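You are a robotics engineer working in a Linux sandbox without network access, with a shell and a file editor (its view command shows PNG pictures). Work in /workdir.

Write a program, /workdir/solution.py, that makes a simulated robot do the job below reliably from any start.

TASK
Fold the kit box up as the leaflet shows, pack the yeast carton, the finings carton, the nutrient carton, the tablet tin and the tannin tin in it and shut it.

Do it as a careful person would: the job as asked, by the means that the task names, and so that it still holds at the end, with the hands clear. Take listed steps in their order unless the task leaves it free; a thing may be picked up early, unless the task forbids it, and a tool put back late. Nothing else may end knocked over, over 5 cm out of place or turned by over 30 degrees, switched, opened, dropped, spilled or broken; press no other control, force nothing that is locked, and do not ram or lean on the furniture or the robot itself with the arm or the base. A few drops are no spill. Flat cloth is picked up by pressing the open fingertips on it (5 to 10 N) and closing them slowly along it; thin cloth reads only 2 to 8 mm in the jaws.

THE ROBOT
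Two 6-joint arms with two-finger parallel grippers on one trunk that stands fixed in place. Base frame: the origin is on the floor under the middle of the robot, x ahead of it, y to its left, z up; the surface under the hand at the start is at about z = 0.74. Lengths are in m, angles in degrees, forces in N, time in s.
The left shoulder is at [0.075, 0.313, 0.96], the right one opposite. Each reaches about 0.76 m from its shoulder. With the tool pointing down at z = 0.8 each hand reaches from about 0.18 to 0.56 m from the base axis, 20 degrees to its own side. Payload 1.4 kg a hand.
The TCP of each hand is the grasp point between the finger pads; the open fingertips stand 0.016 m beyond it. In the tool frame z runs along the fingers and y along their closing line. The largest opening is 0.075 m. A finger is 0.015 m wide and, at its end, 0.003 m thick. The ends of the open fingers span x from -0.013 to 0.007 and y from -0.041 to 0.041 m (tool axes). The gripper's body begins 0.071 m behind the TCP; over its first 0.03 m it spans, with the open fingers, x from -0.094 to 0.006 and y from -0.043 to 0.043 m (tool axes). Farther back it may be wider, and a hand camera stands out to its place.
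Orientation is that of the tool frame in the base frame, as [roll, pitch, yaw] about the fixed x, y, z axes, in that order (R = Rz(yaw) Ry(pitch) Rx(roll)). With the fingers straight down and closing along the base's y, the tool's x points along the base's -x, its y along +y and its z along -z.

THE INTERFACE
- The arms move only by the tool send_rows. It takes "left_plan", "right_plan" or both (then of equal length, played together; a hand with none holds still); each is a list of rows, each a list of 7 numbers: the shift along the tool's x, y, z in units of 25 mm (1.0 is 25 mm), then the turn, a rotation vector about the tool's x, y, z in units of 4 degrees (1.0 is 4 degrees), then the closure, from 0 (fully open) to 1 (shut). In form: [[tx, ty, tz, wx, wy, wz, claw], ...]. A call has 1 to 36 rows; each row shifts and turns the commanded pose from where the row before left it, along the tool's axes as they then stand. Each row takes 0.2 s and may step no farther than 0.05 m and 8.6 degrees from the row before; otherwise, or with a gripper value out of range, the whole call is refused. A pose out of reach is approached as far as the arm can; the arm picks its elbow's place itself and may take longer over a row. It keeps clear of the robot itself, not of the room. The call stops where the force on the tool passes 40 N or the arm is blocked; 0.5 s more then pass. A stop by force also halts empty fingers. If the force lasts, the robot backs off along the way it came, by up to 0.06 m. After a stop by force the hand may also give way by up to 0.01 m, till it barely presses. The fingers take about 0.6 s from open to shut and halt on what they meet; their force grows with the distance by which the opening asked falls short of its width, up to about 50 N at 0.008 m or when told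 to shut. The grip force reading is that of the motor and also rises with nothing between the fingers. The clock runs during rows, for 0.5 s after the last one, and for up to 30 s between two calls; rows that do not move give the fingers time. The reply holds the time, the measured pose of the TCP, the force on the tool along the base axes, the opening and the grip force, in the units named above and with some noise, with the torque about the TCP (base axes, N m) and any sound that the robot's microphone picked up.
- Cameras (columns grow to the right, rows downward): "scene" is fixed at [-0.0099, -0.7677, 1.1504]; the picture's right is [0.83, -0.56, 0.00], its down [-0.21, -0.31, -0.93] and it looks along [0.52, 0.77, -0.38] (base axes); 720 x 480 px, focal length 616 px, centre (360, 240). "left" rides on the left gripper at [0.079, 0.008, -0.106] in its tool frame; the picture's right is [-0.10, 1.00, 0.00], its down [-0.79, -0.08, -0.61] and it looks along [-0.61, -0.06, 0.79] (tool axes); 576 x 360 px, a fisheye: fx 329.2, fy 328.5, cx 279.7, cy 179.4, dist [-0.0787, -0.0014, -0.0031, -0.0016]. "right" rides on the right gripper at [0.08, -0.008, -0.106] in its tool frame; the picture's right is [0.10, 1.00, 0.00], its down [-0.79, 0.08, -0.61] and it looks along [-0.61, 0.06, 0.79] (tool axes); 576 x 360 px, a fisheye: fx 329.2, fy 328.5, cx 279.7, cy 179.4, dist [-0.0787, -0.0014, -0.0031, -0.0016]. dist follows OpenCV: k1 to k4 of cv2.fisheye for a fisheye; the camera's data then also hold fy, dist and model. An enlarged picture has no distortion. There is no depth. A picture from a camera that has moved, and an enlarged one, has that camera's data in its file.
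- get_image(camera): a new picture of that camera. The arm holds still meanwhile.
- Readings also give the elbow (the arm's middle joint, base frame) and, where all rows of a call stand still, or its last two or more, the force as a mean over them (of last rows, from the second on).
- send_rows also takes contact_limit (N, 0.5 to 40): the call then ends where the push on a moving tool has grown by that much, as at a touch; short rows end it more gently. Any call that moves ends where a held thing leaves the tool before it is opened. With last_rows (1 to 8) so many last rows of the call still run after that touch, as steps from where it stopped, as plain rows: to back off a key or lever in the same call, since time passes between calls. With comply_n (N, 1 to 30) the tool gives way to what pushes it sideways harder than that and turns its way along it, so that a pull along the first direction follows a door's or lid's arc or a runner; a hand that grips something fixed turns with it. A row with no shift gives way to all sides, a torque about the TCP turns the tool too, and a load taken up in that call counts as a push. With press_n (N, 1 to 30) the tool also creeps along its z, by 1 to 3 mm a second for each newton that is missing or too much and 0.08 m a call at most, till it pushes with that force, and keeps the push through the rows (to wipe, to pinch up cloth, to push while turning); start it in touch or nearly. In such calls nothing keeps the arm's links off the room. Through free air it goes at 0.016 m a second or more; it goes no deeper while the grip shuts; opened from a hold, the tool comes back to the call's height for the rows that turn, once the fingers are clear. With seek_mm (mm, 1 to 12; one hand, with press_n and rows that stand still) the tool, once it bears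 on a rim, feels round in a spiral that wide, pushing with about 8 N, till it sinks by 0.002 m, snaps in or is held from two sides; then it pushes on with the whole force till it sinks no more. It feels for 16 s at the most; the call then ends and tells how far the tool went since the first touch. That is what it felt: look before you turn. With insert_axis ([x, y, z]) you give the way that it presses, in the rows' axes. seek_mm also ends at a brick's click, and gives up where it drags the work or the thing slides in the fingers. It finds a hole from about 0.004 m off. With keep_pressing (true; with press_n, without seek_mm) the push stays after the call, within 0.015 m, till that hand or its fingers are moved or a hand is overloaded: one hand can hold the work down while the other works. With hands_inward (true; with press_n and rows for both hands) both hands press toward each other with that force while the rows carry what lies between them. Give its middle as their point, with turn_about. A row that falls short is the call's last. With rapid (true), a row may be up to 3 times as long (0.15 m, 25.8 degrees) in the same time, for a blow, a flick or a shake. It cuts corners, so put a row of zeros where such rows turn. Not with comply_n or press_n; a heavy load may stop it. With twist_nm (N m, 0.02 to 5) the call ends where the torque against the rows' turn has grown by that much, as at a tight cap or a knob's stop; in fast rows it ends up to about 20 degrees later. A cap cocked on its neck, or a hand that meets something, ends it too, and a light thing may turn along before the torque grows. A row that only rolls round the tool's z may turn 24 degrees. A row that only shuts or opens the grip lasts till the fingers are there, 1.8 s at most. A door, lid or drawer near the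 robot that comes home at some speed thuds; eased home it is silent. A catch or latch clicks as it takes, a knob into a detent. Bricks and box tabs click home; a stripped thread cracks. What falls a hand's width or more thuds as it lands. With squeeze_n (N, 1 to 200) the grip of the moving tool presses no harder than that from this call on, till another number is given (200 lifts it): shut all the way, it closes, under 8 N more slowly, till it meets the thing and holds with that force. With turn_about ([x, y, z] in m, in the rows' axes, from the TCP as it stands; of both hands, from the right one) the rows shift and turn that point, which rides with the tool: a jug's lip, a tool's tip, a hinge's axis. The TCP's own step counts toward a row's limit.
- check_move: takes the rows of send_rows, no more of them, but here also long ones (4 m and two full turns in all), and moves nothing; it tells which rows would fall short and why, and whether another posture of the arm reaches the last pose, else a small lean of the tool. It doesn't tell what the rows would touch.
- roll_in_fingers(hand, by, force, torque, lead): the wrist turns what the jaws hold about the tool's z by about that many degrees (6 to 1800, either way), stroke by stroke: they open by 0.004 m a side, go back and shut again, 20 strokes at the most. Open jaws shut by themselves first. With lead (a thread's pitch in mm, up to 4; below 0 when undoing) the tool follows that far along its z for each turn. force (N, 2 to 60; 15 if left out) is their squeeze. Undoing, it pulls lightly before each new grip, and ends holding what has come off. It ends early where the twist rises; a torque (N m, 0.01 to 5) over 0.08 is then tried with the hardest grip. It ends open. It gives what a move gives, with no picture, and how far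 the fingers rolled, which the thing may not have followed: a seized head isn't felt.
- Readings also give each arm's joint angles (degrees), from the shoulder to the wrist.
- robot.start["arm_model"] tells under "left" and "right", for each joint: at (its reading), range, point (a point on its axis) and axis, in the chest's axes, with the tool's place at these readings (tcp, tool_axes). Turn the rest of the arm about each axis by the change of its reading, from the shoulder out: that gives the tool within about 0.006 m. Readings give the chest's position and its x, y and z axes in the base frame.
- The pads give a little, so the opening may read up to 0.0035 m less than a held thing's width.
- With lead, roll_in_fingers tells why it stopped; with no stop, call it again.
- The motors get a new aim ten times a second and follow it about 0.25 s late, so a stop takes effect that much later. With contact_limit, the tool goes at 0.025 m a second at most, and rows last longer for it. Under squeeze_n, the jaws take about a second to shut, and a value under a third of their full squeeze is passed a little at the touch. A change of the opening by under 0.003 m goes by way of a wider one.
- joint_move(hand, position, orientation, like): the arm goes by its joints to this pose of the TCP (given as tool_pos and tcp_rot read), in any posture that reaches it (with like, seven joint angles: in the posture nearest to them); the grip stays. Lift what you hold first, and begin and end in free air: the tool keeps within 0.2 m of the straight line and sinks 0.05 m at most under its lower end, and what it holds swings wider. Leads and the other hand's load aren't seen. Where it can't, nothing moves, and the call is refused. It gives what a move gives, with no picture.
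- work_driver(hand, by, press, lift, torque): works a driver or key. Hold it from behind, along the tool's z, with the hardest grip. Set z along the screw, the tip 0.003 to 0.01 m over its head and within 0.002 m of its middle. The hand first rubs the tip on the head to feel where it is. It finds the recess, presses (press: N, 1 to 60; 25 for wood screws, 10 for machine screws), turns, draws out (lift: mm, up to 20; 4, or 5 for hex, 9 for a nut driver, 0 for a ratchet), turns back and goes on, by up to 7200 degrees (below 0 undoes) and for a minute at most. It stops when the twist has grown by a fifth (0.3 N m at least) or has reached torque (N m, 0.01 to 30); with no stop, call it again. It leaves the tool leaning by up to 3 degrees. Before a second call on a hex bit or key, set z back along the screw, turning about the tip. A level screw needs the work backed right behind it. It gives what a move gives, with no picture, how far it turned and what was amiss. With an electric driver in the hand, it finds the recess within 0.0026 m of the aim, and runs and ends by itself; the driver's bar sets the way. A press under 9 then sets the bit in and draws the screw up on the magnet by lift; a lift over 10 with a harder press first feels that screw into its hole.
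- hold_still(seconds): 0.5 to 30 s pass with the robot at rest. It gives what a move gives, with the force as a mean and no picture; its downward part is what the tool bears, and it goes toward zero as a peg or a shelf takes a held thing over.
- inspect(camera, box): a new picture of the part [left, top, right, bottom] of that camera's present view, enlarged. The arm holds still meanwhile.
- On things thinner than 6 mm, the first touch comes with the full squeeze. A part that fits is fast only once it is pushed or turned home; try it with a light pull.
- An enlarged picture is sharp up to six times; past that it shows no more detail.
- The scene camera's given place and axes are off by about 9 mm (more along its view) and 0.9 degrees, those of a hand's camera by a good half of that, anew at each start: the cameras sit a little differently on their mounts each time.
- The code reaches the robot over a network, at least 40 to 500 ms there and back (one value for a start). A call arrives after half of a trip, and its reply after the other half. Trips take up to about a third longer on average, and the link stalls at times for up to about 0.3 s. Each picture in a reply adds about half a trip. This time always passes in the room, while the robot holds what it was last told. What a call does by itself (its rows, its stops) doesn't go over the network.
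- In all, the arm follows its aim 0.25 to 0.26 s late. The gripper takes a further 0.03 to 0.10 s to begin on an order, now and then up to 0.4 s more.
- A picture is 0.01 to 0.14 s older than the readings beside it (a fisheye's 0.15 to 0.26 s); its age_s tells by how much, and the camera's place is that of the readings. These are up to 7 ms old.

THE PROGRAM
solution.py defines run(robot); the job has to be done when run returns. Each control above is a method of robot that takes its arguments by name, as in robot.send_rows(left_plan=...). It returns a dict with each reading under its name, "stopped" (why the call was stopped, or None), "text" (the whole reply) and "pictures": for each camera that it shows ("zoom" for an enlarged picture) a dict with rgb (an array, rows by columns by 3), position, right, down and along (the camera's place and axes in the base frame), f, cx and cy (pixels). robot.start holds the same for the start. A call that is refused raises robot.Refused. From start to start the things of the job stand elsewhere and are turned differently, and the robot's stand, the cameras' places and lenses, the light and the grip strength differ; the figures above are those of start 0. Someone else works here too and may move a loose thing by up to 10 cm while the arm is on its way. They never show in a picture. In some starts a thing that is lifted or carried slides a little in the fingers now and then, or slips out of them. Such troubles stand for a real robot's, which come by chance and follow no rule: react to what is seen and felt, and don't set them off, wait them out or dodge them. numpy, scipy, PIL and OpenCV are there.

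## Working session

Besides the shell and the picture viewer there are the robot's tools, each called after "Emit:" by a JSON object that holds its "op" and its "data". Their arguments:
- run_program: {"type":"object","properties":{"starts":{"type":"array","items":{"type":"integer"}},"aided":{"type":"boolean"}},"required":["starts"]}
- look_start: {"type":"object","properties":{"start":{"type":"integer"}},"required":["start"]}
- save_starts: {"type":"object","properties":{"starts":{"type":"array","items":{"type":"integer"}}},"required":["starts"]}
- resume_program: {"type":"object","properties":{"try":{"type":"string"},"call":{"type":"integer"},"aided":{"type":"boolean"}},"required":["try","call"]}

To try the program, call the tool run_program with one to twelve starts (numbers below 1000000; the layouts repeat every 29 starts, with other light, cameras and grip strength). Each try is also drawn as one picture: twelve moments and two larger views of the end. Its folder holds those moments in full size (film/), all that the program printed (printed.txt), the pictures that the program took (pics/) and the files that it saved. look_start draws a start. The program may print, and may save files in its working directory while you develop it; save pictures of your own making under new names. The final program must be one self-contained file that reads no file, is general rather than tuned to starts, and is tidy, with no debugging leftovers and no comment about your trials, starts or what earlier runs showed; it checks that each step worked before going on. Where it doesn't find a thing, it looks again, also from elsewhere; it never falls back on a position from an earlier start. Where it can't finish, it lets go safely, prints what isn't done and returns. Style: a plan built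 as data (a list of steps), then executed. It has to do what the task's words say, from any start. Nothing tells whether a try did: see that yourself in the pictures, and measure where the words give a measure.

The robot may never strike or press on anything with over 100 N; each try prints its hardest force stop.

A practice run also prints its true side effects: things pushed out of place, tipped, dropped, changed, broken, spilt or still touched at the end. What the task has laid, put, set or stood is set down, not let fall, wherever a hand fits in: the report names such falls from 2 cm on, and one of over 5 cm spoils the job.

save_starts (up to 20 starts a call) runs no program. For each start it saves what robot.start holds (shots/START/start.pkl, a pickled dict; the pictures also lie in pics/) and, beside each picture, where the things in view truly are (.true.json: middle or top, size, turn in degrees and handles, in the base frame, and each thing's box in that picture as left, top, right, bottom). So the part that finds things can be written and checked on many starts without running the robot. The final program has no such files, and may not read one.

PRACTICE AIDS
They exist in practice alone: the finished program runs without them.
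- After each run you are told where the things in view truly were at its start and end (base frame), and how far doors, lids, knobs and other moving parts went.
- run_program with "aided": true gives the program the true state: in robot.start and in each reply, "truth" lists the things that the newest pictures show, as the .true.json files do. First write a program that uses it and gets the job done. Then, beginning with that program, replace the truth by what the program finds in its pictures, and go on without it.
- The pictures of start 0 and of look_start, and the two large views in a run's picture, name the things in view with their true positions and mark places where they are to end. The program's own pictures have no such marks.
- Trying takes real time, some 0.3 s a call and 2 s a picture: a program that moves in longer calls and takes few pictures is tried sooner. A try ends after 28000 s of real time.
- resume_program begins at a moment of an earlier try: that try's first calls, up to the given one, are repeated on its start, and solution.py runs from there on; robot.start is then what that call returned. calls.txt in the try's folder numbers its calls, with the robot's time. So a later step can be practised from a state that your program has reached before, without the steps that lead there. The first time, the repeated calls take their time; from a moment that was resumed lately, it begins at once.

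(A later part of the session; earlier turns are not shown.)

```bash
cd /workdir/dev; cat model.py vision.py
```

```text
# ---------------------------------------------------------------- the box blank
# Box frame: origin under the middle of the floor panel, x across to a side wall,
# y from the front wall to the lid, z up.  Lengths in m, fold angles in degrees.
CARD = 0.003
SIDE_X, END_Y, EAR_Y, WALL = 0.1015, 0.0815, 0.0785, 0.049
TOP_Y, INNER_Y, INNER_END = -0.1305, -0.137, -0.1848
LID_Y, FLAP_Y, FLAP_END, WING_X = 0.1305, 0.2835, 0.3235, 0.097
SIDE_END, WING_END = 0.150, 0.137


def mirrored(half):
    return half + [(-x, y) for x, y in half[::-1]]


def make_panels():
    """name: (parent, a point of the crease, direction away from the crease, outline)."""
    panels = {
        'floor': (None, None, None, mirrored([(SIDE_X, END_Y), (SIDE_X, -END_Y)])),
        'front': ('floor', (0, -END_Y), (0, -1), mirrored([(0.103, -END_Y), (0.103, TOP_Y)])),
        'top': ('front', (0, TOP_Y), (0, -1), mirrored([(0.099, TOP_Y), (0.099, INNER_Y)])),
        'inner': ('top', (0, INNER_Y), (0, -1), mirrored([
            (0.099, INNER_Y), (0.096, INNER_END), (0.073, INNER_END), (0.071, -0.1875),
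            (0.040, -0.1875), (0.038, INNER_END)])),
        'back': ('floor', (0, END_Y), (0, 1), mirrored([(SIDE_X, LID_Y), (SIDE_X, END_Y)])),
        'lid': ('back', (0, LID_Y), (0, 1), mirrored([(WING_X, FLAP_Y), (WING_X, LID_Y)])),
        'flap': ('lid', (0, FLAP_Y), (0, 1), mirrored([(0.0795, FLAP_END), (0.0905, FLAP_Y)])),
    }
    for s, tag in ((1, '+'), (-1, '-')):
        def own(points):
            return [(s * x, y) for x, y in points][::s]
        panels['side' + tag] = ('floor', (s * SIDE_X, 0), (s, 0), own([
            (SIDE_X, EAR_Y), (SIDE_END, EAR_Y), (SIDE_END, -EAR_Y), (SIDE_X, -EAR_Y)]))
        panels['front ear' + tag] = ('side' + tag, (s * 0.126, -EAR_Y), (0, -1), own([
            (0.1045, -EAR_Y), (0.148, -EAR_Y), (0.148, -0.119), (0.138, -0.1385), (0.1045, -0.1385)]))
        panels['back ear' + tag] = ('side' + tag, (s * 0.126, EAR_Y), (0, 1), own([
            (0.1045, 0.134), (0.138, 0.134), (0.148, 0.115), (0.148, EAR_Y), (0.1045, EAR_Y)]))
        panels['wing' + tag] = ('lid', (s * WING_X, 0.2), (s, 0), own([
            (WING_X, 0.2765), (WING_END, 0.2612), (WING_END, 0.183), (0.1275, 0.165),
            (0.1165, 0.1485), (0.104, 0.1375), (WING_X, 0.1365)]))
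    return panels


PANELS = make_panels()
HINGES = [name for name in PANELS if name != 'floor']


def crease(name):
    """A point and the axis of a panel's crease, on the flat blank."""
    _, point, outward, _ = PANELS[name]
    return np.array([*point, CARD / 2]), np.cross([*outward, 0.0], UP)


def panel_frames(angles):
    """Where each panel of the flat blank has gone, in the box frame."""
    frames = {'floor': np.eye(4)}
    for name in HINGES:
        frames[name] = frames[PANELS[name][0]] @ about(*crease(name), angles[name])
    return frames


class Box:
    """What is known of the box: its place on the table and its fold angles."""

    def __init__(self, x, y, yaw, table):
        self.place = np.array([x, y, yaw], float)
        self.table = table
        self.angles = dict.fromkeys(HINGES, 0.0)

    def frame(self, place=None):
        x, y, yaw = self.place if place is None else place
        return pose(rot([0, 0, yaw]), [x, y, self.table])

    def set_frame(self, frame):
        self.place = np.array([frame[0, 3], frame[1, 3], np.arctan2(frame[1, 0], frame[0, 0])])

    def panel(self, name, **angles):
        return self.frame() @ panel_frames({**self.angles, **angles})[name]


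# ---------------------------------------------------------------- pictures
def project(picture, points):
    """Pixels of points given in the camera's frame."""
    x, y, z = points[..., 0], points[..., 1], points[..., 2]
    if picture.get('dist') is not None:
        radius = np.hypot(x, y) + 1e-12
        angle = np.arctan2(radius, z)
        k, square = picture['dist'], angle * angle
        scale = angle * (1 + square * (k[0] + square * (k[1] + square * (k[2] + square * k[3])))) / radius
        scale = np.where(angle > 1.2, 1e4, scale)
    else:
        scale = 1 / np.maximum(z, 1e-5)
    return np.stack([picture['cx'] + picture['f'] * x * scale,
                     picture['cy'] + picture.get('fy', picture['f']) * y * scale], -1)


def rays(picture, pixels):
    """Unit rays, in the camera's frame, through pixels."""
    pixels = np.asarray(pixels, float)
    x = (pixels[..., 0] - picture['cx']) / picture['f']
    y = (pixels[..., 1] - picture['cy']) / picture.get('fy', picture['f'])
    radius = np.hypot(x, y) + 1e-12
    if picture.get('dist') is not None:
        grid, k = np.linspace(0, 1.35, 400), picture['dist']
        angle = np.interp(radius, grid * np.polyval([k[3], k[2], k[1], k[0], 1], grid ** 2), grid)
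    else:
        angle = np.arctan(radius)
    return np.stack([x / radius * np.sin(angle), y / radius * np.sin(angle), np.cos(angle)], -1)


def sample(image, pixels):
    flat = np.clip(pixels.reshape(-1, pixels.shape[-2], 2) - 0.5, -1e4, 1e4).astype(np.float32)
    out = cv2.remap(image, flat[..., 0], flat[..., 1], cv2.INTER_LINEAR)
    return out.reshape(pixels.shape[:-1] + image.shape[2:])


def channels(picture):
    """Per pixel: log brightness, redness (card is redder than the table), and whether it may be card or table."""
    logs = np.log(cv2.GaussianBlur(picture['rgb'].astype(np.float32), (0, 0), 0.6) + 2)
    light, warmth = logs.mean(2), logs[..., 0] - logs[..., 2]
    redness = logs[..., 0] + 0.45 * logs[..., 2] - 1.45 * logs[..., 1]
    bright = light > np.percentile(light, 60)
    other = (light < np.percentile(light, 80) - 0.5) & (warmth < np.median(warmth[bright]) - 0.2)
    other |= light < np.percentile(light, 80) - 1.7
    other = cv2.morphologyEx(other.astype(np.uint8), cv2.MORPH_OPEN, np.ones((7, 7), np.uint8))
    other = cv2.dilate(other, np.ones((7, 7), np.uint8))
    return np.dstack([light, redness, 1 - other.astype(np.float32)])


def make_edges():
    """Short pieces of the cut edges and creases: panel, middle, direction, outward normal, length, is a crease."""
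    pieces = []
    for name, (parent, _, _, outline) in PANELS.items():
        for a, b in zip(np.array(outline), np.array(outline[1:] + outline[:1])):
            length = np.linalg.norm(b - a)
            if length < 0.018:
                continue
            along = (b - a) / length
            outward = np.array([-along[1], along[0]])
            count = max(1, round(length / 0.026))
            for k in range(count):
                middle = a + along * length * (k + 0.5) / count
                beyond = [other for other in PANELS if other != name and cv2.pointPolygonTest(
                    np.float32(PANELS[other][3]), tuple(middle + 0.0007 * outward), False) > 0]
                if not beyond or beyond[0] == parent:
                    pieces.append((name, [*middle, CARD / 2], [*along, 0], [*outward, 0], length / count, bool(beyond)))
    return [np.array(column) for column in zip(*pieces)]


EDGE_PANEL, EDGE_MIDDLE, EDGE_ALONG, EDGE_OUT, EDGE_LENGTH, EDGE_CREASE = make_edges()
STEP = 0.0005


def flat_profiles(picture, image, camera, reach):
    """How much each edge piece of the flat blank shows at offsets up to reach; camera in the box frame."""
    slit = ~EDGE_CREASE & (np.abs(np.abs(EDGE_MIDDLE[:, 0]) - 0.103) < 0.0025) & (np.abs(EDGE_MIDDLE[:, 1]) < 0.135)
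    use = np.flatnonzero(~slit & ~np.isin(EDGE_PANEL, ('top', 'inner')) | ~EDGE_CREASE & (EDGE_PANEL == 'inner'))
    middle, along, outward, folds = EDGE_MIDDLE[use].copy(), EDGE_ALONG[use], EDGE_OUT[use], EDGE_CREASE[use]
    toward = camera[:3, 3] - middle
    facing = ~folds & ((toward * outward).sum(1) / toward[:, 2] * CARD > 0.0008)
    middle[~facing, 2] = CARD
    offsets = np.arange(-reach - 0.004, reach + 0.0041, STEP)
    points = (middle[:, None, None] + offsets[None, None, :, None] * outward[:, None, None]
              + (np.linspace(-0.45, 0.45, 16)[None, :] * EDGE_LENGTH[use, None])[..., None, None] * along[:, None, None])
    values = sample(image, project(picture, apply(inv(camera), points)))
    light, redness = values[..., 0].mean(1), values[..., 1].mean(1)
    clear = minimum_filter1d(values[..., 2].min(1), 15, axis=1) > 0.99
    rim = -gaussian_filter1d(redness, 2.0, order=1) * 250
    fold = gaussian_filter1d(320 * light - 400 * redness, 2.5, order=2)
    cut = gaussian_filter1d(light, 2.0, order=2) * 67
    answer = np.where(folds[:, None], fold, np.where(facing[:, None], cut, rim)) * clear
    return middle, along, outward, offsets, answer


def peaks(offsets, answer, reach, least=0.3):
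    """The best offset of each profile and its weight (0 where there is none)."""
    best = np.argmax(answer * (1 - 0.5 * (offsets / (reach + 0.001)) ** 2) * (np.abs(offsets) <= reach), 1)
    best = np.clip(best, 1, len(offsets) - 2)
    before, top, after = (answer[np.arange(len(best)), best + k] for k in (-1, 0, 1))
    good = (top > least) & (top >= before) & (top >= after) & (before != 0) & (after != 0)
    bend = np.minimum(before - 2 * top + after, -1e-9)
    return offsets[best] + STEP * np.clip(0.5 * (before - after) / bend, -1, 1), np.minimum(top, 1.0) * good


def edge_misses(seen, camera):
    """Distance (m) of each ray from the edge that it was matched with."""
    middle, along, ray, _ = seen
    across = np.cross(along, ray @ camera[:3, :3].T)
    return ((middle - camera[:3, 3]) * across).sum(1) / np.linalg.norm(across, axis=1)


def nudged(frame, change):
    return pose(rot(change[3:]) @ frame[:3, :3], frame[:3, 3] + change[:3])


def match_flat(picture, camera, reach):
    """Fit the camera (box frame) to the flat blank.  Returns it and the edge pieces that agree."""
    image = channels(picture)
    middle, _, outward, offsets, answer = flat_profiles(picture, image, camera, reach + 0.012)
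    shown = np.flatnonzero(answer.any(1))
    if len(shown) < 12:
        return camera, None
    answer = gaussian_filter1d(np.clip(answer, 0, 1), 3)
    centre = middle[shown].mean(0)
    lever = middle - centre
    grid = np.arange(-reach, reach + 1e-6, 0.002)
    shifts = np.stack(np.meshgrid(grid, grid), -1).reshape(-1, 2)
    best = (-1.0, None, None)
    for yaw, scale in itertools.product(np.linspace(-3, 3, 9) * reach, np.array([-1.2, 0, 1.2]) * reach):
        moved = (yaw * np.cross(lever, outward)[:, 2] + scale * (lever * outward).sum(1))[shown, None]
        index = np.clip(np.round((moved + outward[shown, :2] @ shifts.T - offsets[0]) / STEP), 0, len(offsets) - 1)
        score = answer[shown[:, None], index.astype(int)].sum(0)
        if score.max() > best[0]:
            best = (score.max(), shifts[score.argmax()], yaw)
    camera = inv(pose(position=[*best[1], 0]) @ about(centre, UP, np.degrees(best[2]))) @ camera
    for span in (0.010, 0.007, 0.005, 0.003, 0.003):
        middle, along, outward, offsets, answer = flat_profiles(picture, image, camera, span)
        offset, weight = peaks(offsets, answer, span)
        ray = apply(inv(camera), middle + offset[:, None] * outward)
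        seen = [part[weight > 0] for part in (middle, along, ray, weight)]
        if len(seen[0]) < 12:
            return camera, None
        fit = least_squares(lambda x: np.r_[seen[3] * edge_misses(seen, nudged(camera, x)) * 1000, x[:3] / 0.03, x[3:] / 0.1],
                            np.zeros(6), loss='cauchy', f_scale=span * 200, x_scale=[1, 1, 1, 4, 4, 4])
        camera = nudged(camera, fit.x)
    agree = np.abs(edge_misses(seen, camera)) < 0.0015
    return camera, [part[agree] for part in seen]


def table_grid(step):
    return np.stack(np.meshgrid(np.arange(0.0, 0.9, step), np.arange(-0.8, 0.7, step), indexing='ij'), -1)


def blank_candidates(views, table, count=4):
    """Likely places (x, y, yaw) of the flat blank; views are (picture, camera pose)."""
    step = 0.006
    grid = table_grid(step)
    points = np.dstack([grid, np.full(grid.shape[:2], table + CARD)])
    total = np.zeros(grid.shape[:2], np.float32)
    for picture, camera in views:
        values = sample(cv2.GaussianBlur(channels(picture), (0, 0), 1.2), project(picture, apply(inv(camera), points)))
        clear = (values[..., 2] > 0.99).astype(np.float32)
        if clear.sum() < 500:
            continue
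        redness = values[..., 1] - np.median(values[..., 1][clear > 0])
        clear *= np.abs(redness) < 0.09
        around = cv2.GaussianBlur(redness * clear, (0, 0), 9) / (cv2.GaussianBlur(clear, (0, 0), 9) + 1e-6)
        total += np.clip(redness - around, -0.02, 0.02) * clear
    found = []
    for yaw in np.radians(np.arange(0, 360, 4)):
        shape = np.zeros((141, 141), np.uint8)
        for _, _, _, outline in PANELS.values():
            corners = np.array(outline) @ rot([0, 0, yaw])[:2, :2].T / step + 70
            cv2.fillPoly(shape, [np.int32(np.round(corners[:, ::-1] * 8))], 1, shift=3)
        shape = shape.astype(np.float32)
        score = cv2.filter2D(total, -1, cv2.GaussianBlur(shape, (0, 0), 1) - cv2.GaussianBlur(shape, (0, 0), 7),
                             borderType=cv2.BORDER_CONSTANT)
        at = np.unravel_index(score.argmax(), score.shape)
        found.append((score.max(), np.array([*grid[at], yaw])))
    chosen = []
    for _, place in sorted(found, key=lambda f: -f[0]):
        if all(np.cos(place[2] - other[2]) < 0.96 or np.linalg.norm(place[:2] - other[:2]) > 0.05 for other in chosen):
            chosen.append(place)
    return chosen[:count]


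def fingertip_rays(picture, mount, opening):
    """Rays to the two fingertips' corners in an enlarged hand picture, or None if they do not stand out."""
    grey = cv2.GaussianBlur(picture['rgb'].astype(np.float32).mean(2), (0, 0), 0.8)
    found = []
    for expected in project(picture, apply(inv(mount), fingertip_corners(opening))):
        span = int(picture['f'] * 0.13)
        left, top = max(0, int(expected[0]) - span), max(0, int(expected[1]) - span)
        window = grey[top:top + 2 * span, left:left + 2 * span]
        dark, light = np.percentile(window, 4), np.median(window[:span // 2])
        if light < 1.6 * dark + 8:
            return None
        _, labels, stats, _ = cv2.connectedComponentsWithStats(cv2.morphologyEx(
            (window < 0.55 * dark + 0.45 * light).astype(np.uint8), cv2.MORPH_OPEN, np.ones((3, 3), np.uint8)))
        rows, columns = np.nonzero(labels == 1 + np.argmax(stats[1:, 4]))
        end = rows <= rows.min() + picture['f'] * 0.011
        if rows.min() < 2 or np.ptp(columns[end]) > picture['f'] * 0.04:
            return None
        found.append([left + columns[end].mean() + 0.5, top + rows.min()])
    return rays(picture, found)


def fingertip_corners(opening):
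    return np.array([[0.006, s * (opening / 2 + 0.002), 0.0155] for s in (-1, 1)])
```

```bash
cd /workdir/dev; cat steps.py
```

```text
# ---------------------------------------------------------------- ways of the hands at the box
def lifted(way, height):
    return Way(pose(position=height * UP) @ way.tool, way.opening)


class Crease:
    """A crease in cross-section: the inner fingertip pins the parent panel, the outer one works the flap.

    pin is that fingertip's distance from the crease, tilt the hand's lean toward the parent.
    """

    def __init__(self, box, name, along, camera_side):
        self.frame, self.pin, self.level = box.frame(), 0.01, 0.0
        self.out = np.array([*PANELS[name][2], 0.0])
        across = np.abs(self.out[[1, 0, 2]])
        self.point = np.array([*PANELS[name][1], 0.0]) * np.abs(self.out) + along * across
        self.camera_side = camera_side * across

    def way(self, tilt, span, press=0.0, share=1.0, lift=0.0, pull=0.0, ask=None):
        """The hand with its jaws span apart; share of the press lies on the inner fingertip."""
        t = np.radians(tilt)
        closing, pointing = np.cos(t) * self.out + np.sin(t) * UP, np.sin(t) * self.out - np.cos(t) * UP
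        tool = hand(self.point - self.pin * self.out + (CARD + self.level + lift) * UP + (span / 2 + 0.003) * closing,
                    pointing, self.camera_side)
        bearing = -np.sign(tool[:3, 1] @ closing) * (span / 2 + 0.002) * (2 * share - 1)
        return Way(self.frame @ tool, span if ask is None else ask,
                   self.frame[:3, :3] @ (-press * UP - pull * self.out), [0, bearing, TIP])

    def sweeping(self, length, fold, lean):
        """Tilt and span at which the outer finger holds a raised flap at this angle."""
        angle = np.radians(fold)
        tilts = np.radians(np.linspace(0, lean, 50))
        t = tilts[max(0, np.sum(length * np.sin(angle - tilts) - self.pin * np.sin(tilts) > 0.011) - 1)]
        radius = min(length, self.pin * np.sin(t) / np.sin(angle - t)) if angle - t > np.pi / 2 else length
        return np.degrees(t), self.pin * np.cos(t) + radius * np.cos(angle - t) - 0.0015

    def measure(self, arm):
        """Pin, height and tilt that the hand has now."""
        tool = inv(self.frame) @ arm.tool()
        closing = tool[:3, 1] * np.sign(tool[:3, 1] @ self.out)
        corner = apply(tool, [0, 0, TIP]) - (arm.opening / 2 + 0.003) * closing
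        return (self.point - corner) @ self.out, corner[2] - CARD, np.degrees(np.arcsin(closing[2]))


def hold_ways(box, point, away, lean, camera_side):
    """Shut fingertips on a point of the flat card, the hand leaning the way given (box frame)."""
    pointing = -np.sin(np.radians(lean)) * away - np.cos(np.radians(lean)) * UP
    way = Way(box.frame() @ hand([*point, CARD + 0.002], pointing, camera_side * np.cross(away, UP)), 0.0)
    return [lifted(way, 0.05), way]


def ear_ways(box, name, tool, brief=False):
    """Shut fingertips, turned as tool (box frame), that come down outside a standing ear and sweep it in."""
    side = PANELS[name][0]
    outward, onward = np.array([*PANELS[side][2], 0.0]), np.array([*PANELS[name][2], 0.0])
    fingers = hand_points(tool, 0.0)
    fingers = fingers[fingers[:, 2] < 0.021]
    wall = about(*crease(side), min(box.angles[side] + 2, 86))

    def way(fold, off=0.0, push=0.0, lift=0.0):
        frame = wall @ about(*crease(name), fold)
        edge = apply(frame, outward * 0.148 + onward * (EAR_Y + 0.039))
        normal = unit(frame[:3, 2] * [1, 1, 0])
        ahead = fingers @ normal
        weight = np.exp((ahead - ahead.max()) / 0.004)
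        touch = weight @ fingers / weight.sum() * [1, 1, 0]
        tip = edge - touch - normal * (ahead.max() - touch @ normal + off) + (lift - 0.02) * UP
        return Way(box.frame() @ pose(position=tip) @ tool, 0.0, box.frame()[:3, :3] @ normal * push)
    start = box.angles[name]
    if brief:
        return [way(start, 0.014, lift=0.045), way(start, 0.014), way(45), way(90), way(140), way(80, lift=0.045)]
    return ([way(start, 0.014, lift=0.045), way(start, 0.014)]
            + [way(fold, 0.0, 2) for fold in np.linspace(start + 5, 138, 14)] + [way(138, 0.0, 2)] * 2
            + [way(fold, lift=lift) for fold, lift in ((126, 0.0), (112, 0.003), (96, 0.012), (82, 0.028), (75, 0.05))])


def wall_grip(box, name, along, camera_side, lean):
    """The way to hold a standing side wall from above."""
    outward = np.array([*PANELS[name][2], 0.0])
    tool = hand(outward * 0.124 + [0, along, CARD / 2], turn(UP, lean) @ -outward, [0, camera_side, 0])
    return Way(box.panel(name) @ tool, 0.03)


class Front:
    """The front wall in cross-section: u runs outward from its crease, z up from the table."""

    def __init__(self, box, along, camera_side, lean):
        self.frame, self.along, self.camera_side, self.lean = box.frame(), along, camera_side, lean

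    def way(self, tip, lean, opening=0.0, push=(0, 0), ask=None):
        """The hand, leaning outward, with the end of its outer finger's pad at tip (u, z)."""
        t = np.radians(lean)
        u, z = np.array(tip) - opening / 2 * np.array([np.cos(t), -np.sin(t)])
        tool = hand([self.along, -END_Y - u, z], [0, np.sin(t), -np.cos(t)], [self.camera_side, 0, 0])
        return Way(self.frame @ tool, opening if ask is None else ask, self.frame[:3, :3] @ [0, -push[0], push[1]])

    def arc(self, centre, radius, angle, lean, force, opening=0.0):
        a = np.radians(angle)
        return self.way((centre + radius * np.cos(a), CARD / 2 + radius * np.sin(a)), lean, opening,
                        force * np.array([-np.sin(a + 0.2), np.cos(a + 0.2)]))

    def entering(self):
        """Shut fingertips go under the inner wall's lifted edge."""
        return ([self.way((0.118, z), self.lean) for z in (0.06, 0.012)]
                + [self.way((u, 0.003), self.lean, push=(-1, -1)) for u in (0.112, 0.104, 0.095)])

    def breaking(self):
        """They carry the front wall up far enough to break its crease in."""
        return [self.arc(0, radius, angle, self.lean, 4) for angle, radius in
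                zip((5, 10, 16, 23, 30, 38, 46, 54, 62, 68), (0.089, 0.085, 0.082, 0.08) + (0.079,) * 6)]

    def curling(self):
        """With the front wall held flat, they fold the wall top and the inner wall over it."""
        return [self.arc(WALL, np.interp(angle, [5, 50], [0.045, 0.04]), angle - np.interp(angle, [50, 100], [0, 5]),
                         np.interp(angle, [80, 135], [self.lean, 10]), 7) for angle in np.linspace(6, 142, 18)]

    def raising(self):
        """The outer finger goes under the front wall and stands it up; the curled part lies between the jaws."""
        ways = [self.way((0.056 + back, 0.004 + back), self.lean, FULL_OPENING) for back in (0.06, 0.03, 0.0)]
        return ways + [self.arc(0, radius, angle, np.interp(angle, [55, 88], [self.lean, 30]), force, FULL_OPENING)
                       for angle, radius, force in zip(np.linspace(3, 88, 12), np.linspace(0.043, 0.04, 12), np.linspace(1, 7.5, 12))]

    def rolling(self):
        """The inner finger rolls the inner wall down while the outer one keeps the front wall upright."""
        ways = []
        for roll in np.arange(80, 171, 10.0):
            r, top = np.radians(roll), np.radians(min(roll, 98))
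            lead = (np.array([0, WALL + CARD / 2]) + 0.0065 * np.array([-np.sin(top), np.cos(top)])
                    + 0.034 * np.array([-np.sin(r), np.cos(r)]) + CARD / 2 * np.array([np.cos(r), np.sin(r)]))
            lean = np.interp(roll, [80, 120, 155], [28, 12, 0])
            span = (CARD / 2 - lead[0]) / np.cos(np.radians(lean))
            ways.append(self.way((CARD / 2, lead[1] - span * np.sin(np.radians(lean))), lean, span,
                                 (np.interp(roll, [80, 115, 170], [-5, -1, -5]), np.interp(roll, [80, 115, 170], [-2, -10, -6]))))
        return ways


FLAPS = {'side+': (0.0485, (0.0, -0.025, 0.025)), 'side-': (0.0485, (0.0, -0.025, 0.025)),
         'wing+': (0.04, (0.222, 0.205)), 'wing-': (0.04, (0.222, 0.205)),
         'flap': (0.04, (0.0, -0.03, 0.03)), 'top': (0.0543, (0.0,))}


# ---------------------------------------------------------------- the work
GOOD = 0.15      # ease beyond this is of no use


class Option:
    """One way for an arm to do a piece of work, as a few of its poses."""

    def __init__(self, arm, ways, box, touch=(), cost=0.0, **how):
        self.arm, self.ways, self.cost, self.how = arm, ways, cost, how
        self.cap = GOOD
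        self.keep_off(panel_slabs(box, touch))

    def keep_off(self, slabs):
        points = np.array([hand_points(way.tool, way.opening) for way in self.ways])
        self.cap = min([self.cap] + [10 * slab.distance(points).min() + 0.02 for slab in slabs])

    def rate(self, room, motions=np.eye(4)[None]):
        return np.minimum(room.ease(self.arm, self.ways, motions), self.cap) - self.cost


class Job:
    def __init__(self, robot, mover, box):
        self.robot, self.mover, self.box, self.room = robot, mover, box, Room()
        self.left, self.right = mover.arms['left'], mover.arms['right']
        self.arms = (self.right, self.left)

    # ---- getting about
    def other(self, arm):
        return self.right if arm is self.left else self.left

    def cloud(self, arm):
        return self.room.postures(arm, [Way(arm.tool(), arm.opening)])[1]

    def travel(self, arm, way):
        """Up, over and down to a way in free air, by the lowest route that is clear."""
        mover, here, other = self.mover, self.mover.here(arm), self.cloud(self.other(arm))
        slabs, routes = panel_slabs(self.box), []
        for clear in (0.05, 0.085, 0.12, 0.16, 0.2, 0.24):
            ends = [lifted(w, max(0.0, self.box.table + clear - hand_points(w.tool, w.opening)[:, 2].min())) for w in (here, way)]
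            first, last = (arm.solve(w.tool, seed_for(arm, w.tool))[0] for w in ends)
            route = [Way(arm.chain.forward(first + (last - first) * s), way.opening) for s in np.linspace(0.04, 0.96, 16)]
            points = self.room.postures(arm, route)[1]
            ease = min([0.1, self.room.ease(arm, route)[0] + 0.03, self.room.apart(points, other),
                        10 * (points[..., 2].min() - self.box.table - 0.02)]
                       + [10 * (slab.distance(points) - GIRTH).min() - 0.08 for slab in slabs])
            routes.append((ease - 0.3 * clear, first, last))
            if ease > 0.06:
                break
        _, first, last = max(routes, key=lambda route: route[0])
        if gap(here.tool, arm.chain.forward(first))[0] > 0.003:
            mover.line(arm, Way(arm.chain.forward(first), here.opening), free=True)
        mover.swing(arm, last, way.opening)
        if gap(way.tool, arm.chain.forward(last))[0] > 0.002:
            mover.line(arm, way, 0.012, free=True)

    def park(self, arm):
        """Draw the arm up and aside."""
        way = Way(hand([0.29, 0.5 if arm is self.left else -0.52, self.box.table + 0.18], -UP, [-1, 0, 0]), arm.asked)
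        if gap(way.tool, arm.tool())[0] > 0.03:
            self.travel(arm, way)

    def make_way(self, option):
        """Park the other arm if it is in this option's way."""
        other = self.other(option.arm)
        if self.room.apart(self.room.postures(option.arm, option.ways)[1], self.cloud(other)) < 0.7:
            self.park(other)

    def best(self, options):
        return max(options, key=lambda option: option.rate(self.room)[0])

    def best_pair(self, holds, works):
        """The hold and the work, for one arm each, that go best together."""
        pairs = []
        for arm in self.arms:
            tops = [sorted(((o.rate(self.room)[0], k, o) for k, o in enumerate(options) if o.arm is owner), reverse=True)[:6]
                    for options, owner in ((holds, self.other(arm)), (works, arm))]
            for (held, _, hold), (worked, _, work) in itertools.product(*tops):
                apart = self.room.apart(self.room.postures(hold.arm, hold.ways[-1:])[1], self.room.postures(arm, work.ways)[1])
                pairs.append((min(held, worked, apart - hold.cost) + 0.05 * (held + worked), hold, work))
        return max(pairs, key=lambda pair: pair[0])

    # ---- moving the box to where the arms work well
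    def motions(self):
        """Shifts and turns of the box that keep it on the free table, and what each costs."""
        centre, points = self.box.frame()[:3, 3], footprint(self.box)
        steps = np.array(list(itertools.product(np.arange(-0.14, 0.15, 0.02), np.arange(-0.12, 0.25, 0.03), range(-40, 41, 10))))
        turns = Rotation.from_euler('z', steps[:, 2:], degrees=True).as_matrix()
        motions = np.tile(np.eye(4), (len(steps), 1, 1))
        motions[:, :3, :3], motions[:, :3, 3] = turns, centre + steps * [1, 1, 0] - turns @ centre
        moved = points @ turns.transpose(0, 2, 1) + motions[:, None, :3, 3]
        now, end = self.room.margin(points).min(), self.room.margin(moved).min(1)
        fits = (end >= min(now, 0.015)) & (self.room.margin((moved + points) / 2).min(1) >= min(now, 0.01) - 0.005)
        length = np.linalg.norm(steps * [1, 1, 0.002], axis=1)
        cost = np.where(length > 1e-6, 0.03 + 0.2 * length, 0.0) + 2 * np.maximum(0, 0.035 - end)
        return motions[fits], cost[fits]

    def arrange(self, *choices):
        """Slide the box to where one of the choices goes best; each is a list of needs, each need a list of options."""
        def rate(motions):
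            return np.max([np.min([np.max([option.rate(self.room, motions) for option in need], 0) for need in needs], 0)
                           for needs in choices], 0)
        grips = [Option(arm, [lifted(way, 0.04), way], self.box, (name,), abs(lean) / 1000)
                 for name in ('side+', 'side-') if self.box.angles[name] > 50 for arm in self.arms
                 for way, lean in [(wall_grip(self.box, name, 0.0, side, lean), lean) for side in (1, -1) for lean in (0, -30, 30)]]
        if not grips or rate(np.eye(4)[None])[0] > 0.09 and self.room.margin(footprint(self.box)).min() > 0.015:
            return False
        motions, cost = self.motions()
        grips = [grip for grip in grips if grip.rate(self.room)[0] > -0.05]
        if not grips:
            return False
        holds = np.array([np.minimum(grip.rate(self.room, motions), grip.rate(self.room)) for grip in grips])
        chosen = np.argmax(np.minimum(rate(motions), holds.max(0) + 0.12) - cost)
        self.robot.say('arrange', rate(np.eye(4)[None]), rate(motions[[chosen]]), (apply(motions[chosen], self.box.frame()[:3, 3]) - self.box.frame()[:3, 3]) * 1000, np.degrees(rotvec(motions[chosen][:3, :3])[2]))
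        if np.allclose(motions[chosen], np.eye(4)):
            return False
        self.slide(grips[np.argmax(holds[:, chosen])], motions[chosen])
        return True

    def take_wall(self, grip):
        arm, (above, way) = grip.arm, grip.ways[:2]
        self.travel(arm, above)
        self.mover.line(arm, way, 0.012, free=True)
        self.mover.trim(arm, 0.002)
        self.squeeze(arm, Way(way.tool, 0.0), 20)
< truncated lines 268-288 >
...ease(self.box, name, along, side)
            ways = [c.way(0, 0.06, lift=0.045), c.way(-6, 0.06), c.way(lean + 2, 0.045), c.way(lean, 0.003)]
            options.append(Option(arm, ways, self.box, (name,), (49 - lean) / 140 + abs(along - FLAPS[name][1][0]) / 3, crease=c, lean=lean))
        return options

    def squeeze(self, arm, way, force):
        """Close the jaws; card that yields ends the call early, so go on till they rest."""
        for _ in range(3):
            if not self.mover.follow(arm, [way], rest=6, squeeze_n=force):
                return

    def stroke(self, arm, name, crease, lean, attempt):
        """Grip a flap between its edge and its crease, and lean the hand toward the parent panel."""
        mover, length, rest = self.mover, FLAPS[name][0], self.folded(name)
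        flat, reach = rest < 20, length * np.cos(np.radians(rest))
        crease.frame, crease.level, crease.pin = self.box.frame(), 0.0, 0.009
        wide = reach + crease.pin + 0.008 + min(rest, 30) / 10000
        mover.line(arm, crease.way(-2.8, wide, lift=0.007), 0.006, free=True)
        mover.trim(arm)
        mover.follow(arm, [crease.way(-2.8, wide, lift=0.003), crease.way(-2.8, wide, lift=0.001)]
                     + [crease.way(-2.8, wide, force, 0.4) for force in (3, 3, 6, 12)])
        press, share = (21, 0.45) if flat else (14, 0.7)
        crease.pin, crease.level, tilt = crease.measure(arm)
        crease.level += arm.force[2] / 1700
        mover.follow(arm, [crease.way(tilt, wide, press, share)])
        crease.level += np.clip(arm.force[2] - press, -7, 7) / 2000
        crease.pin, ask = 0.003, reach - 0.007 if rest < 25 else reach - 0.01
        self.squeeze(arm, crease.way(tilt, reach - 0.002, press, share, pull=2 * flat, ask=ask), 20)
        while flat and arm.opening > reach + 0.001 and share > 0.2:
            share -= 0.16
            mover.follow(arm, [crease.way(tilt, reach - 0.002, press, share, ask=ask)], rest=3)
        crease.pin, span = crease.measure(arm)[0], arm.opening
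        leaned = 0
        if not flat or span > reach - 0.0055:
            mover.follow(arm, [crease.way(tilt, span, press, 0.8, pull=2 * flat, ask=ask)]
                         + [crease.way(tilt + t, span, press - t * (press - 10) / 50, 1, pull=2 * flat, ask=ask)
                            for t in np.linspace(2, lean + 3, 10)])
            leaned = lean
        crease.pin = crease.measure(arm)[0]
        while rest > 17 and arm.opening > 0.005:
            span, ask = arm.opening, max(0.0, min(ask - 0.004, arm.opening - 0.012))
            crease.pin += 0.001
            self.squeeze(arm, crease.way(lean + 1, max(0.003, ask + 0.003), 9, ask=ask), 30)
            if arm.opening > span - 0.004:
                break
        shut = arm.opening < 0.006
        crease.pin, span = crease.measure(arm)[0], arm.opening
        back = -6 if shut else max(0.0, leaned - 22 - rest / 3)
        mover.follow(arm, [crease.way(t, span, 6, ask=ask) for t in np.linspace(leaned, back, 7)])
        crease.pin, wide = crease.measure(arm)[0], span + 0.024
        crease.pin += 0.008
        mover.follow(arm, [crease.way(back, span + (wide - span) * s, lift=lift, ask=min(wide, FULL_OPENING))
                           for s, lift in ((0.4, 0.002), (1, 0.006), (1, 0.012))]
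                     + [crease.way(back * (1 - s), wide, lift=0.012 + 0.036 * s, ask=min(wide, FULL_OPENING)) for s in (0.25, 0.5, 0.75, 1)])

    def overfold(self, arm, name, crease, lean):
        """Pin the parent panel well inside the crease and close the jaws, so that the flap goes far past upright."""
        mover, length, rest = self.mover, FLAPS[name][0], self.box.angles[name]
        crease.frame, crease.level, crease.pin = self.box.frame(), 0.0, 0.85 * length
        tilt = crease.sweeping(length, rest, lean)[0] - 8
        crease.pin = min(crease.pin, (0.072 - length * np.cos(np.radians(rest - tilt))) / np.cos(np.radians(tilt)))
        mover.line(arm, crease.way(0, FULL_OPENING, lift=0.06), free=True)
        mover.follow(arm, [crease.way(tilt * s, FULL_OPENING, lift=0.006 + 0.054 * (1 - s)) for s in np.linspace(0.15, 1, 7)], free=True)
        mover.follow(arm, [crease.way(tilt, FULL_OPENING, lift=0.002)] + [crease.way(tilt, FULL_OPENING, force) for force in (3, 8, 14)])
        crease.pin = crease.measure(arm)[0]
        folds = np.linspace(rest + 5, 165, 9)
        ways = [crease.way(*crease.sweeping(length, fold, lean), np.interp(fold, [110, 150], [14, 24])) for fold in folds]
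        mover.follow(arm, ways[:5], squeeze_n=25)
        self.squeeze(arm, ways[6], 25)
        self.squeeze(arm, ways[8], 25)
        crease.pin = crease.measure(arm)[0]
        mover.follow(arm, [crease.way(t, span, 5) for t, span in
                           [crease.sweeping(length, fold, lean) for fold in (135, 115, 95)] + [(25, FULL_OPENING), (15, FULL_OPENING)]]
                     + [crease.way(15 * (1 - s), FULL_OPENING, lift=0.06 * s) for s in (0.1, 0.25, 0.5, 0.75, 1)])

    def folded(self, name):
        return self.box.angles[name] + (self.box.angles['inner'] if name == 'top' else 0)

    def fold_flap(self, name, least=78):
        crease = None
        for attempt in range(14):
            if self.folded(name) > least:
                return True
            if self.arrange([self.flap_options(name)]) or crease is None or attempt % 3 == 0:
                option = self.best(self.flap_options(name))
                arm, crease = option.arm, option.how['crease']
                self.robot.say(name, arm.side, option.how['lean'], option.rate(self.room), crease.point * 1000, crease.camera_side)
                self.make_way(option)
                self.travel(arm, option.ways[0])
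                self.locate(arm)
            if self.folded(name) > 50:
                self.overfold(arm, name, crease, option.how['lean'])
                least -= 4
            else:
                self.stroke(arm, name, crease, option.how['lean'], attempt)
            self.locate(arm)
        return False

    # ---- work for two hands
    def hold_options(self, points, leans=(30, 45)):
        options = []
        for arm, point, lean, swing, side in itertools.product(self.arms, points, leans, (0, 35, -20), (1, -1)):
            sign = 1 if arm is self.left else -1
            away = np.array([0, sign * np.sign(np.cos(self.box.place[2])), 0])
            options.append(Option(arm, hold_ways(self.box, point, turn(UP, sign * swing) @ away, lean, side), self.box, cost=lean / 5000))
        return options

    def hold_down(self, hold, force, above=0.012):
        """Press the shut fingertips on the flat card."""
        def at(lift, press=0.0):
            return Way(lifted(hold.ways[-1], lift).tool, 0.0, [0, 0, -press])
        arm = hold.arm
        self.make_way(hold)
        self.travel(arm, at(above))
        self.mover.follow(arm, [at(lift) for lift in np.arange(above - 0.006, 0.004, -0.006)] + [at(0.002), at(0, 3), at(0, 3), at(0, force / 2), at(0, force)], rest=2)
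        if abs(arm.force[2] - force) > 3:
            self.mover.follow(arm, [at(0, 2 * force - arm.force[2])], rest=2)

    def let_up(self, arm):
        here = arm.tool()
        away = unit(UP - here[:3, 2])
        self.mover.follow(arm, [Way(pose(position=away * lift) @ here, arm.asked) for lift in (0.004, 0.012, 0.03, 0.05, 0.07)])

    def tipping_options(self, name):
        """Hold a flat side wall down, and lift the blank by the other one."""
        near = 'side+' if name == 'side-' else 'side-'
        point, axis = crease(name)
        motions = [self.box.frame() @ about(point, axis, -angle) @ inv(self.box.frame()) for angle in (0, 22, 43)]
        tipped = [Slab(motions[-1] @ slab.frame, slab.low, slab.high) for slab in panel_slabs(self.box, (name,), low=True)
                  if abs(slab.low[0] + slab.high[0]) < 0.1 or slab.low[0] * point[0] < 0]
        holds = self.hold_options([(point[0] * 1.33, y) for y in (0, -0.03, 0.03)], (5, 25, 40))
        for hold in holds:
            hold.keep_off(tipped)
        lifts = []
        for arm, along, side, lean in itertools.product(self.arms, (0, -0.035, 0.035), (1, -1), (0, -30, 30)):
            way = wall_grip(self.box, near, along, side, lean)
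            lifts.append(Option(arm, [lifted(way, 0.04)] + [Way(motion @ way.tool, 0.03) for motion in motions], self.box,
                                (near,), abs(lean) / 1000, motion=lambda angle: self.box.frame() @ about(point, axis, -angle) @ inv(self.box.frame())))
        return holds, lifts

    def tip_blank(self, name):
        mover = self.mover
        for _ in range(3):
            if self.box.angles[name] > 8:
                return True
            self.arrange(*[[[o for o in part if o.arm is owner] for part, owner in zip(self.tipping_options(name), pair)]
                           for pair in (self.arms, self.arms[::-1])])
            score, hold, lift = self.best_pair(*self.tipping_options(name))
            arm, way = lift.arm, lift.ways[1]
            self.robot.say('tip', arm.side, score, hold.rate(self.room), lift.rate(self.room))
            self.hold_down(hold, 18)
            self.take_wall(lift)
            ways = [Way(lift.how['motion'](angle) @ way.tool, 0.0) for angle in np.linspace(0, 45, 16)]
            mover.follow(arm, ways[1:], rest=2)
            mover.follow(arm, ways[:6:-1])
            self.let_up(hold.arm)
            mover.follow(arm, ways[6::-1], rest=2)
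            self.leave_wall(arm, way)
            self.locate(arm)
        return False

    def ear_options(self, name):
        final = unit([PANELS[PANELS[name][0]][2][0], -PANELS[name][2][1], 0])
        options = []
        for arm, swing, lean in itertools.product(self.arms, range(-150, 181, 30), (0, 22)):
            away = unit((arm.chain.points[0] - self.box.frame()[:3, 3]) * [1, 1, 0]) @ self.box.frame()[:3, :3]
            tool = hand(np.zeros(3), -UP - np.tan(np.radians(lean)) * away, turn(UP, swing) @ final)
            options.append(Option(arm, ear_ways(self.box, name, tool, True), self.box, (name,),
                                  abs(swing) / 3000 + lean / 800, tool=tool))
        return options

    def turn_ear(self, name):
        """One hand holds the blank down, the other sweeps the ear in."""
        points = [(0, y) for y in (-0.165, -0.06, 0.06, 0.2)]
        for _ in range(3):
            if self.box.angles[name] > 68:
                return True
            self.arrange([self.ear_options(name)])
            score, hold, work = self.best_pair(self.hold_options(points), self.ear_options(name))
            arm = work.arm
            self.robot.say(name, arm.side, score, work.cost, apply(inv(self.box.frame()) @ hold.ways[-1].tool, [0, 0, TIP]) * 1000)
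            self.hold_down(hold, 14)
            self.travel(arm, work.ways[0])
            self.locate(arm)
            ways = ear_ways(self.box, name, work.how['tool'])
            self.mover.line(arm, ways[1], 0.012, free=True)
            self.mover.follow(arm, ways[2:-5])
            self.mover.follow(arm, ways[-5:])
            self.let_up(hold.arm)
            self.locate(arm)
        return self.box.angles[name] > 60

    def front_options(self, holding=-0.015):
        worker = self.left if np.cos(self.box.place[2]) < 0 else self.right
        holds = [hold for hold in self.hold_options([(0, holding)], (45,) if holding < -END_Y else (30, 45)) if hold.arm is not worker]
        works = []
        for side, lean, along in itertools.product((1, -1), (45, 37), (0.0, -0.025, 0.025)):
            front = Front(self.box, along, side, lean)
            ways = front.entering()[::4] + front.curling()[8::9] + front.raising()[2::6] + front.rolling()[::4]
            works.append(Option(worker, ways, self.box, ('inner', 'top', 'front', 'front ear+', 'front ear-'),
                                (45 - lean) / 200 + abs(along), front=front))
        return holds, works

    def bear(self, arm, ways, step, **options):
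        """Follow ways under load, a few at a time; where the hand is held back sideways, push the harder."""
        extra = np.zeros(3)
        for k in range(0, len(ways), step):
            self.mover.follow(arm, [Way(way.tool, way.opening, way.force + extra, way.at) for way in ways[k:k + step]], **options)
            miss = apply(ways[k:k + step][-1].tool, [0, 0, TIP]) - apply(arm.tool(), [0, 0, TIP])
            extra = np.clip(extra + miss * [170, 170, 700], -5, 5)

    def curl_front(self):
        """Break the front wall's crease in, then fold the wall top over while the front wall lies flat."""
        mover = self.mover
        self.arrange(self.front_options())
        score, hold, work = self.best_pair(*self.front_options())
        worker, front = work.arm, work.how['front']
        self.robot.say('front', score, front.lean, front.along, front.camera_side)
        self.hold_down(hold, 20)
        self.travel(worker, front.entering()[0])
        self.locate(worker)
        front.frame = self.box.frame()
        mover.line(worker, front.entering()[1], 0.012, free=True)
        mover.trim(worker)
        mover.follow(worker, front.entering()[2:])
        self.bear(worker, front.breaking(), 4)
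        mover.follow(worker, [Way(way.tool, 0.0) for way in front.breaking()[::-1] + front.entering()[-1:]])
        self.let_up(hold.arm)
        self.locate(hold.arm)
        hold = self.best_pair(self.front_options(-0.105)[0], [work])[1]
        self.hold_down(hold, 20, 0.03)
        self.bear(worker, front.curling(), 3)
        mover.follow(worker, [Way(way.tool, 0.0) for way in front.curling()[:7:-2]] + [front.way((0.1, 0.06), front.lean)])
        self.let_up(hold.arm)
        self.locate(worker)

    def roll_front(self):
        mover = self.mover
        score, hold, work = self.best_pair(*self.front_options())
        worker, front = work.arm, work.how['front']
        self.robot.say('front', score, front.lean, front.along, front.camera_side)
        self.hold_down(hold, 20)
        self.travel(worker, front.raising()[0])
        self.locate(worker)
        front.frame = self.box.frame()
        mover.line(worker, front.raising()[2], 0.012, free=True)
        self.bear(worker, front.raising()[3:], 3)
        self.robot.get_image(camera=worker.side); self.robot.get_image(camera=hold.arm.side)
        self.bear(worker, front.rolling()[:5], 1, squeeze_n=30)
        self.robot.get_image(camera=worker.side); self.robot.get_image(camera=hold.arm.side)
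        self.bear(worker, front.rolling()[5:], 1, squeeze_n=30)
        self.squeeze(worker, front.way((CARD / 2, 0.017), 0, 0.009, (-5, -8), ask=0.0), 40)
        self.robot.get_image(camera=worker.side); self.robot.get_image(camera=hold.arm.side)
        mover.follow(worker, [front.way((0.012, 0.02), 0, 0.03)], rest=4)
        mover.line(worker, front.way((0.012, 0.09), 0, 0.03), free=True)
        self.let_up(hold.arm)
        self.locate(worker)
```

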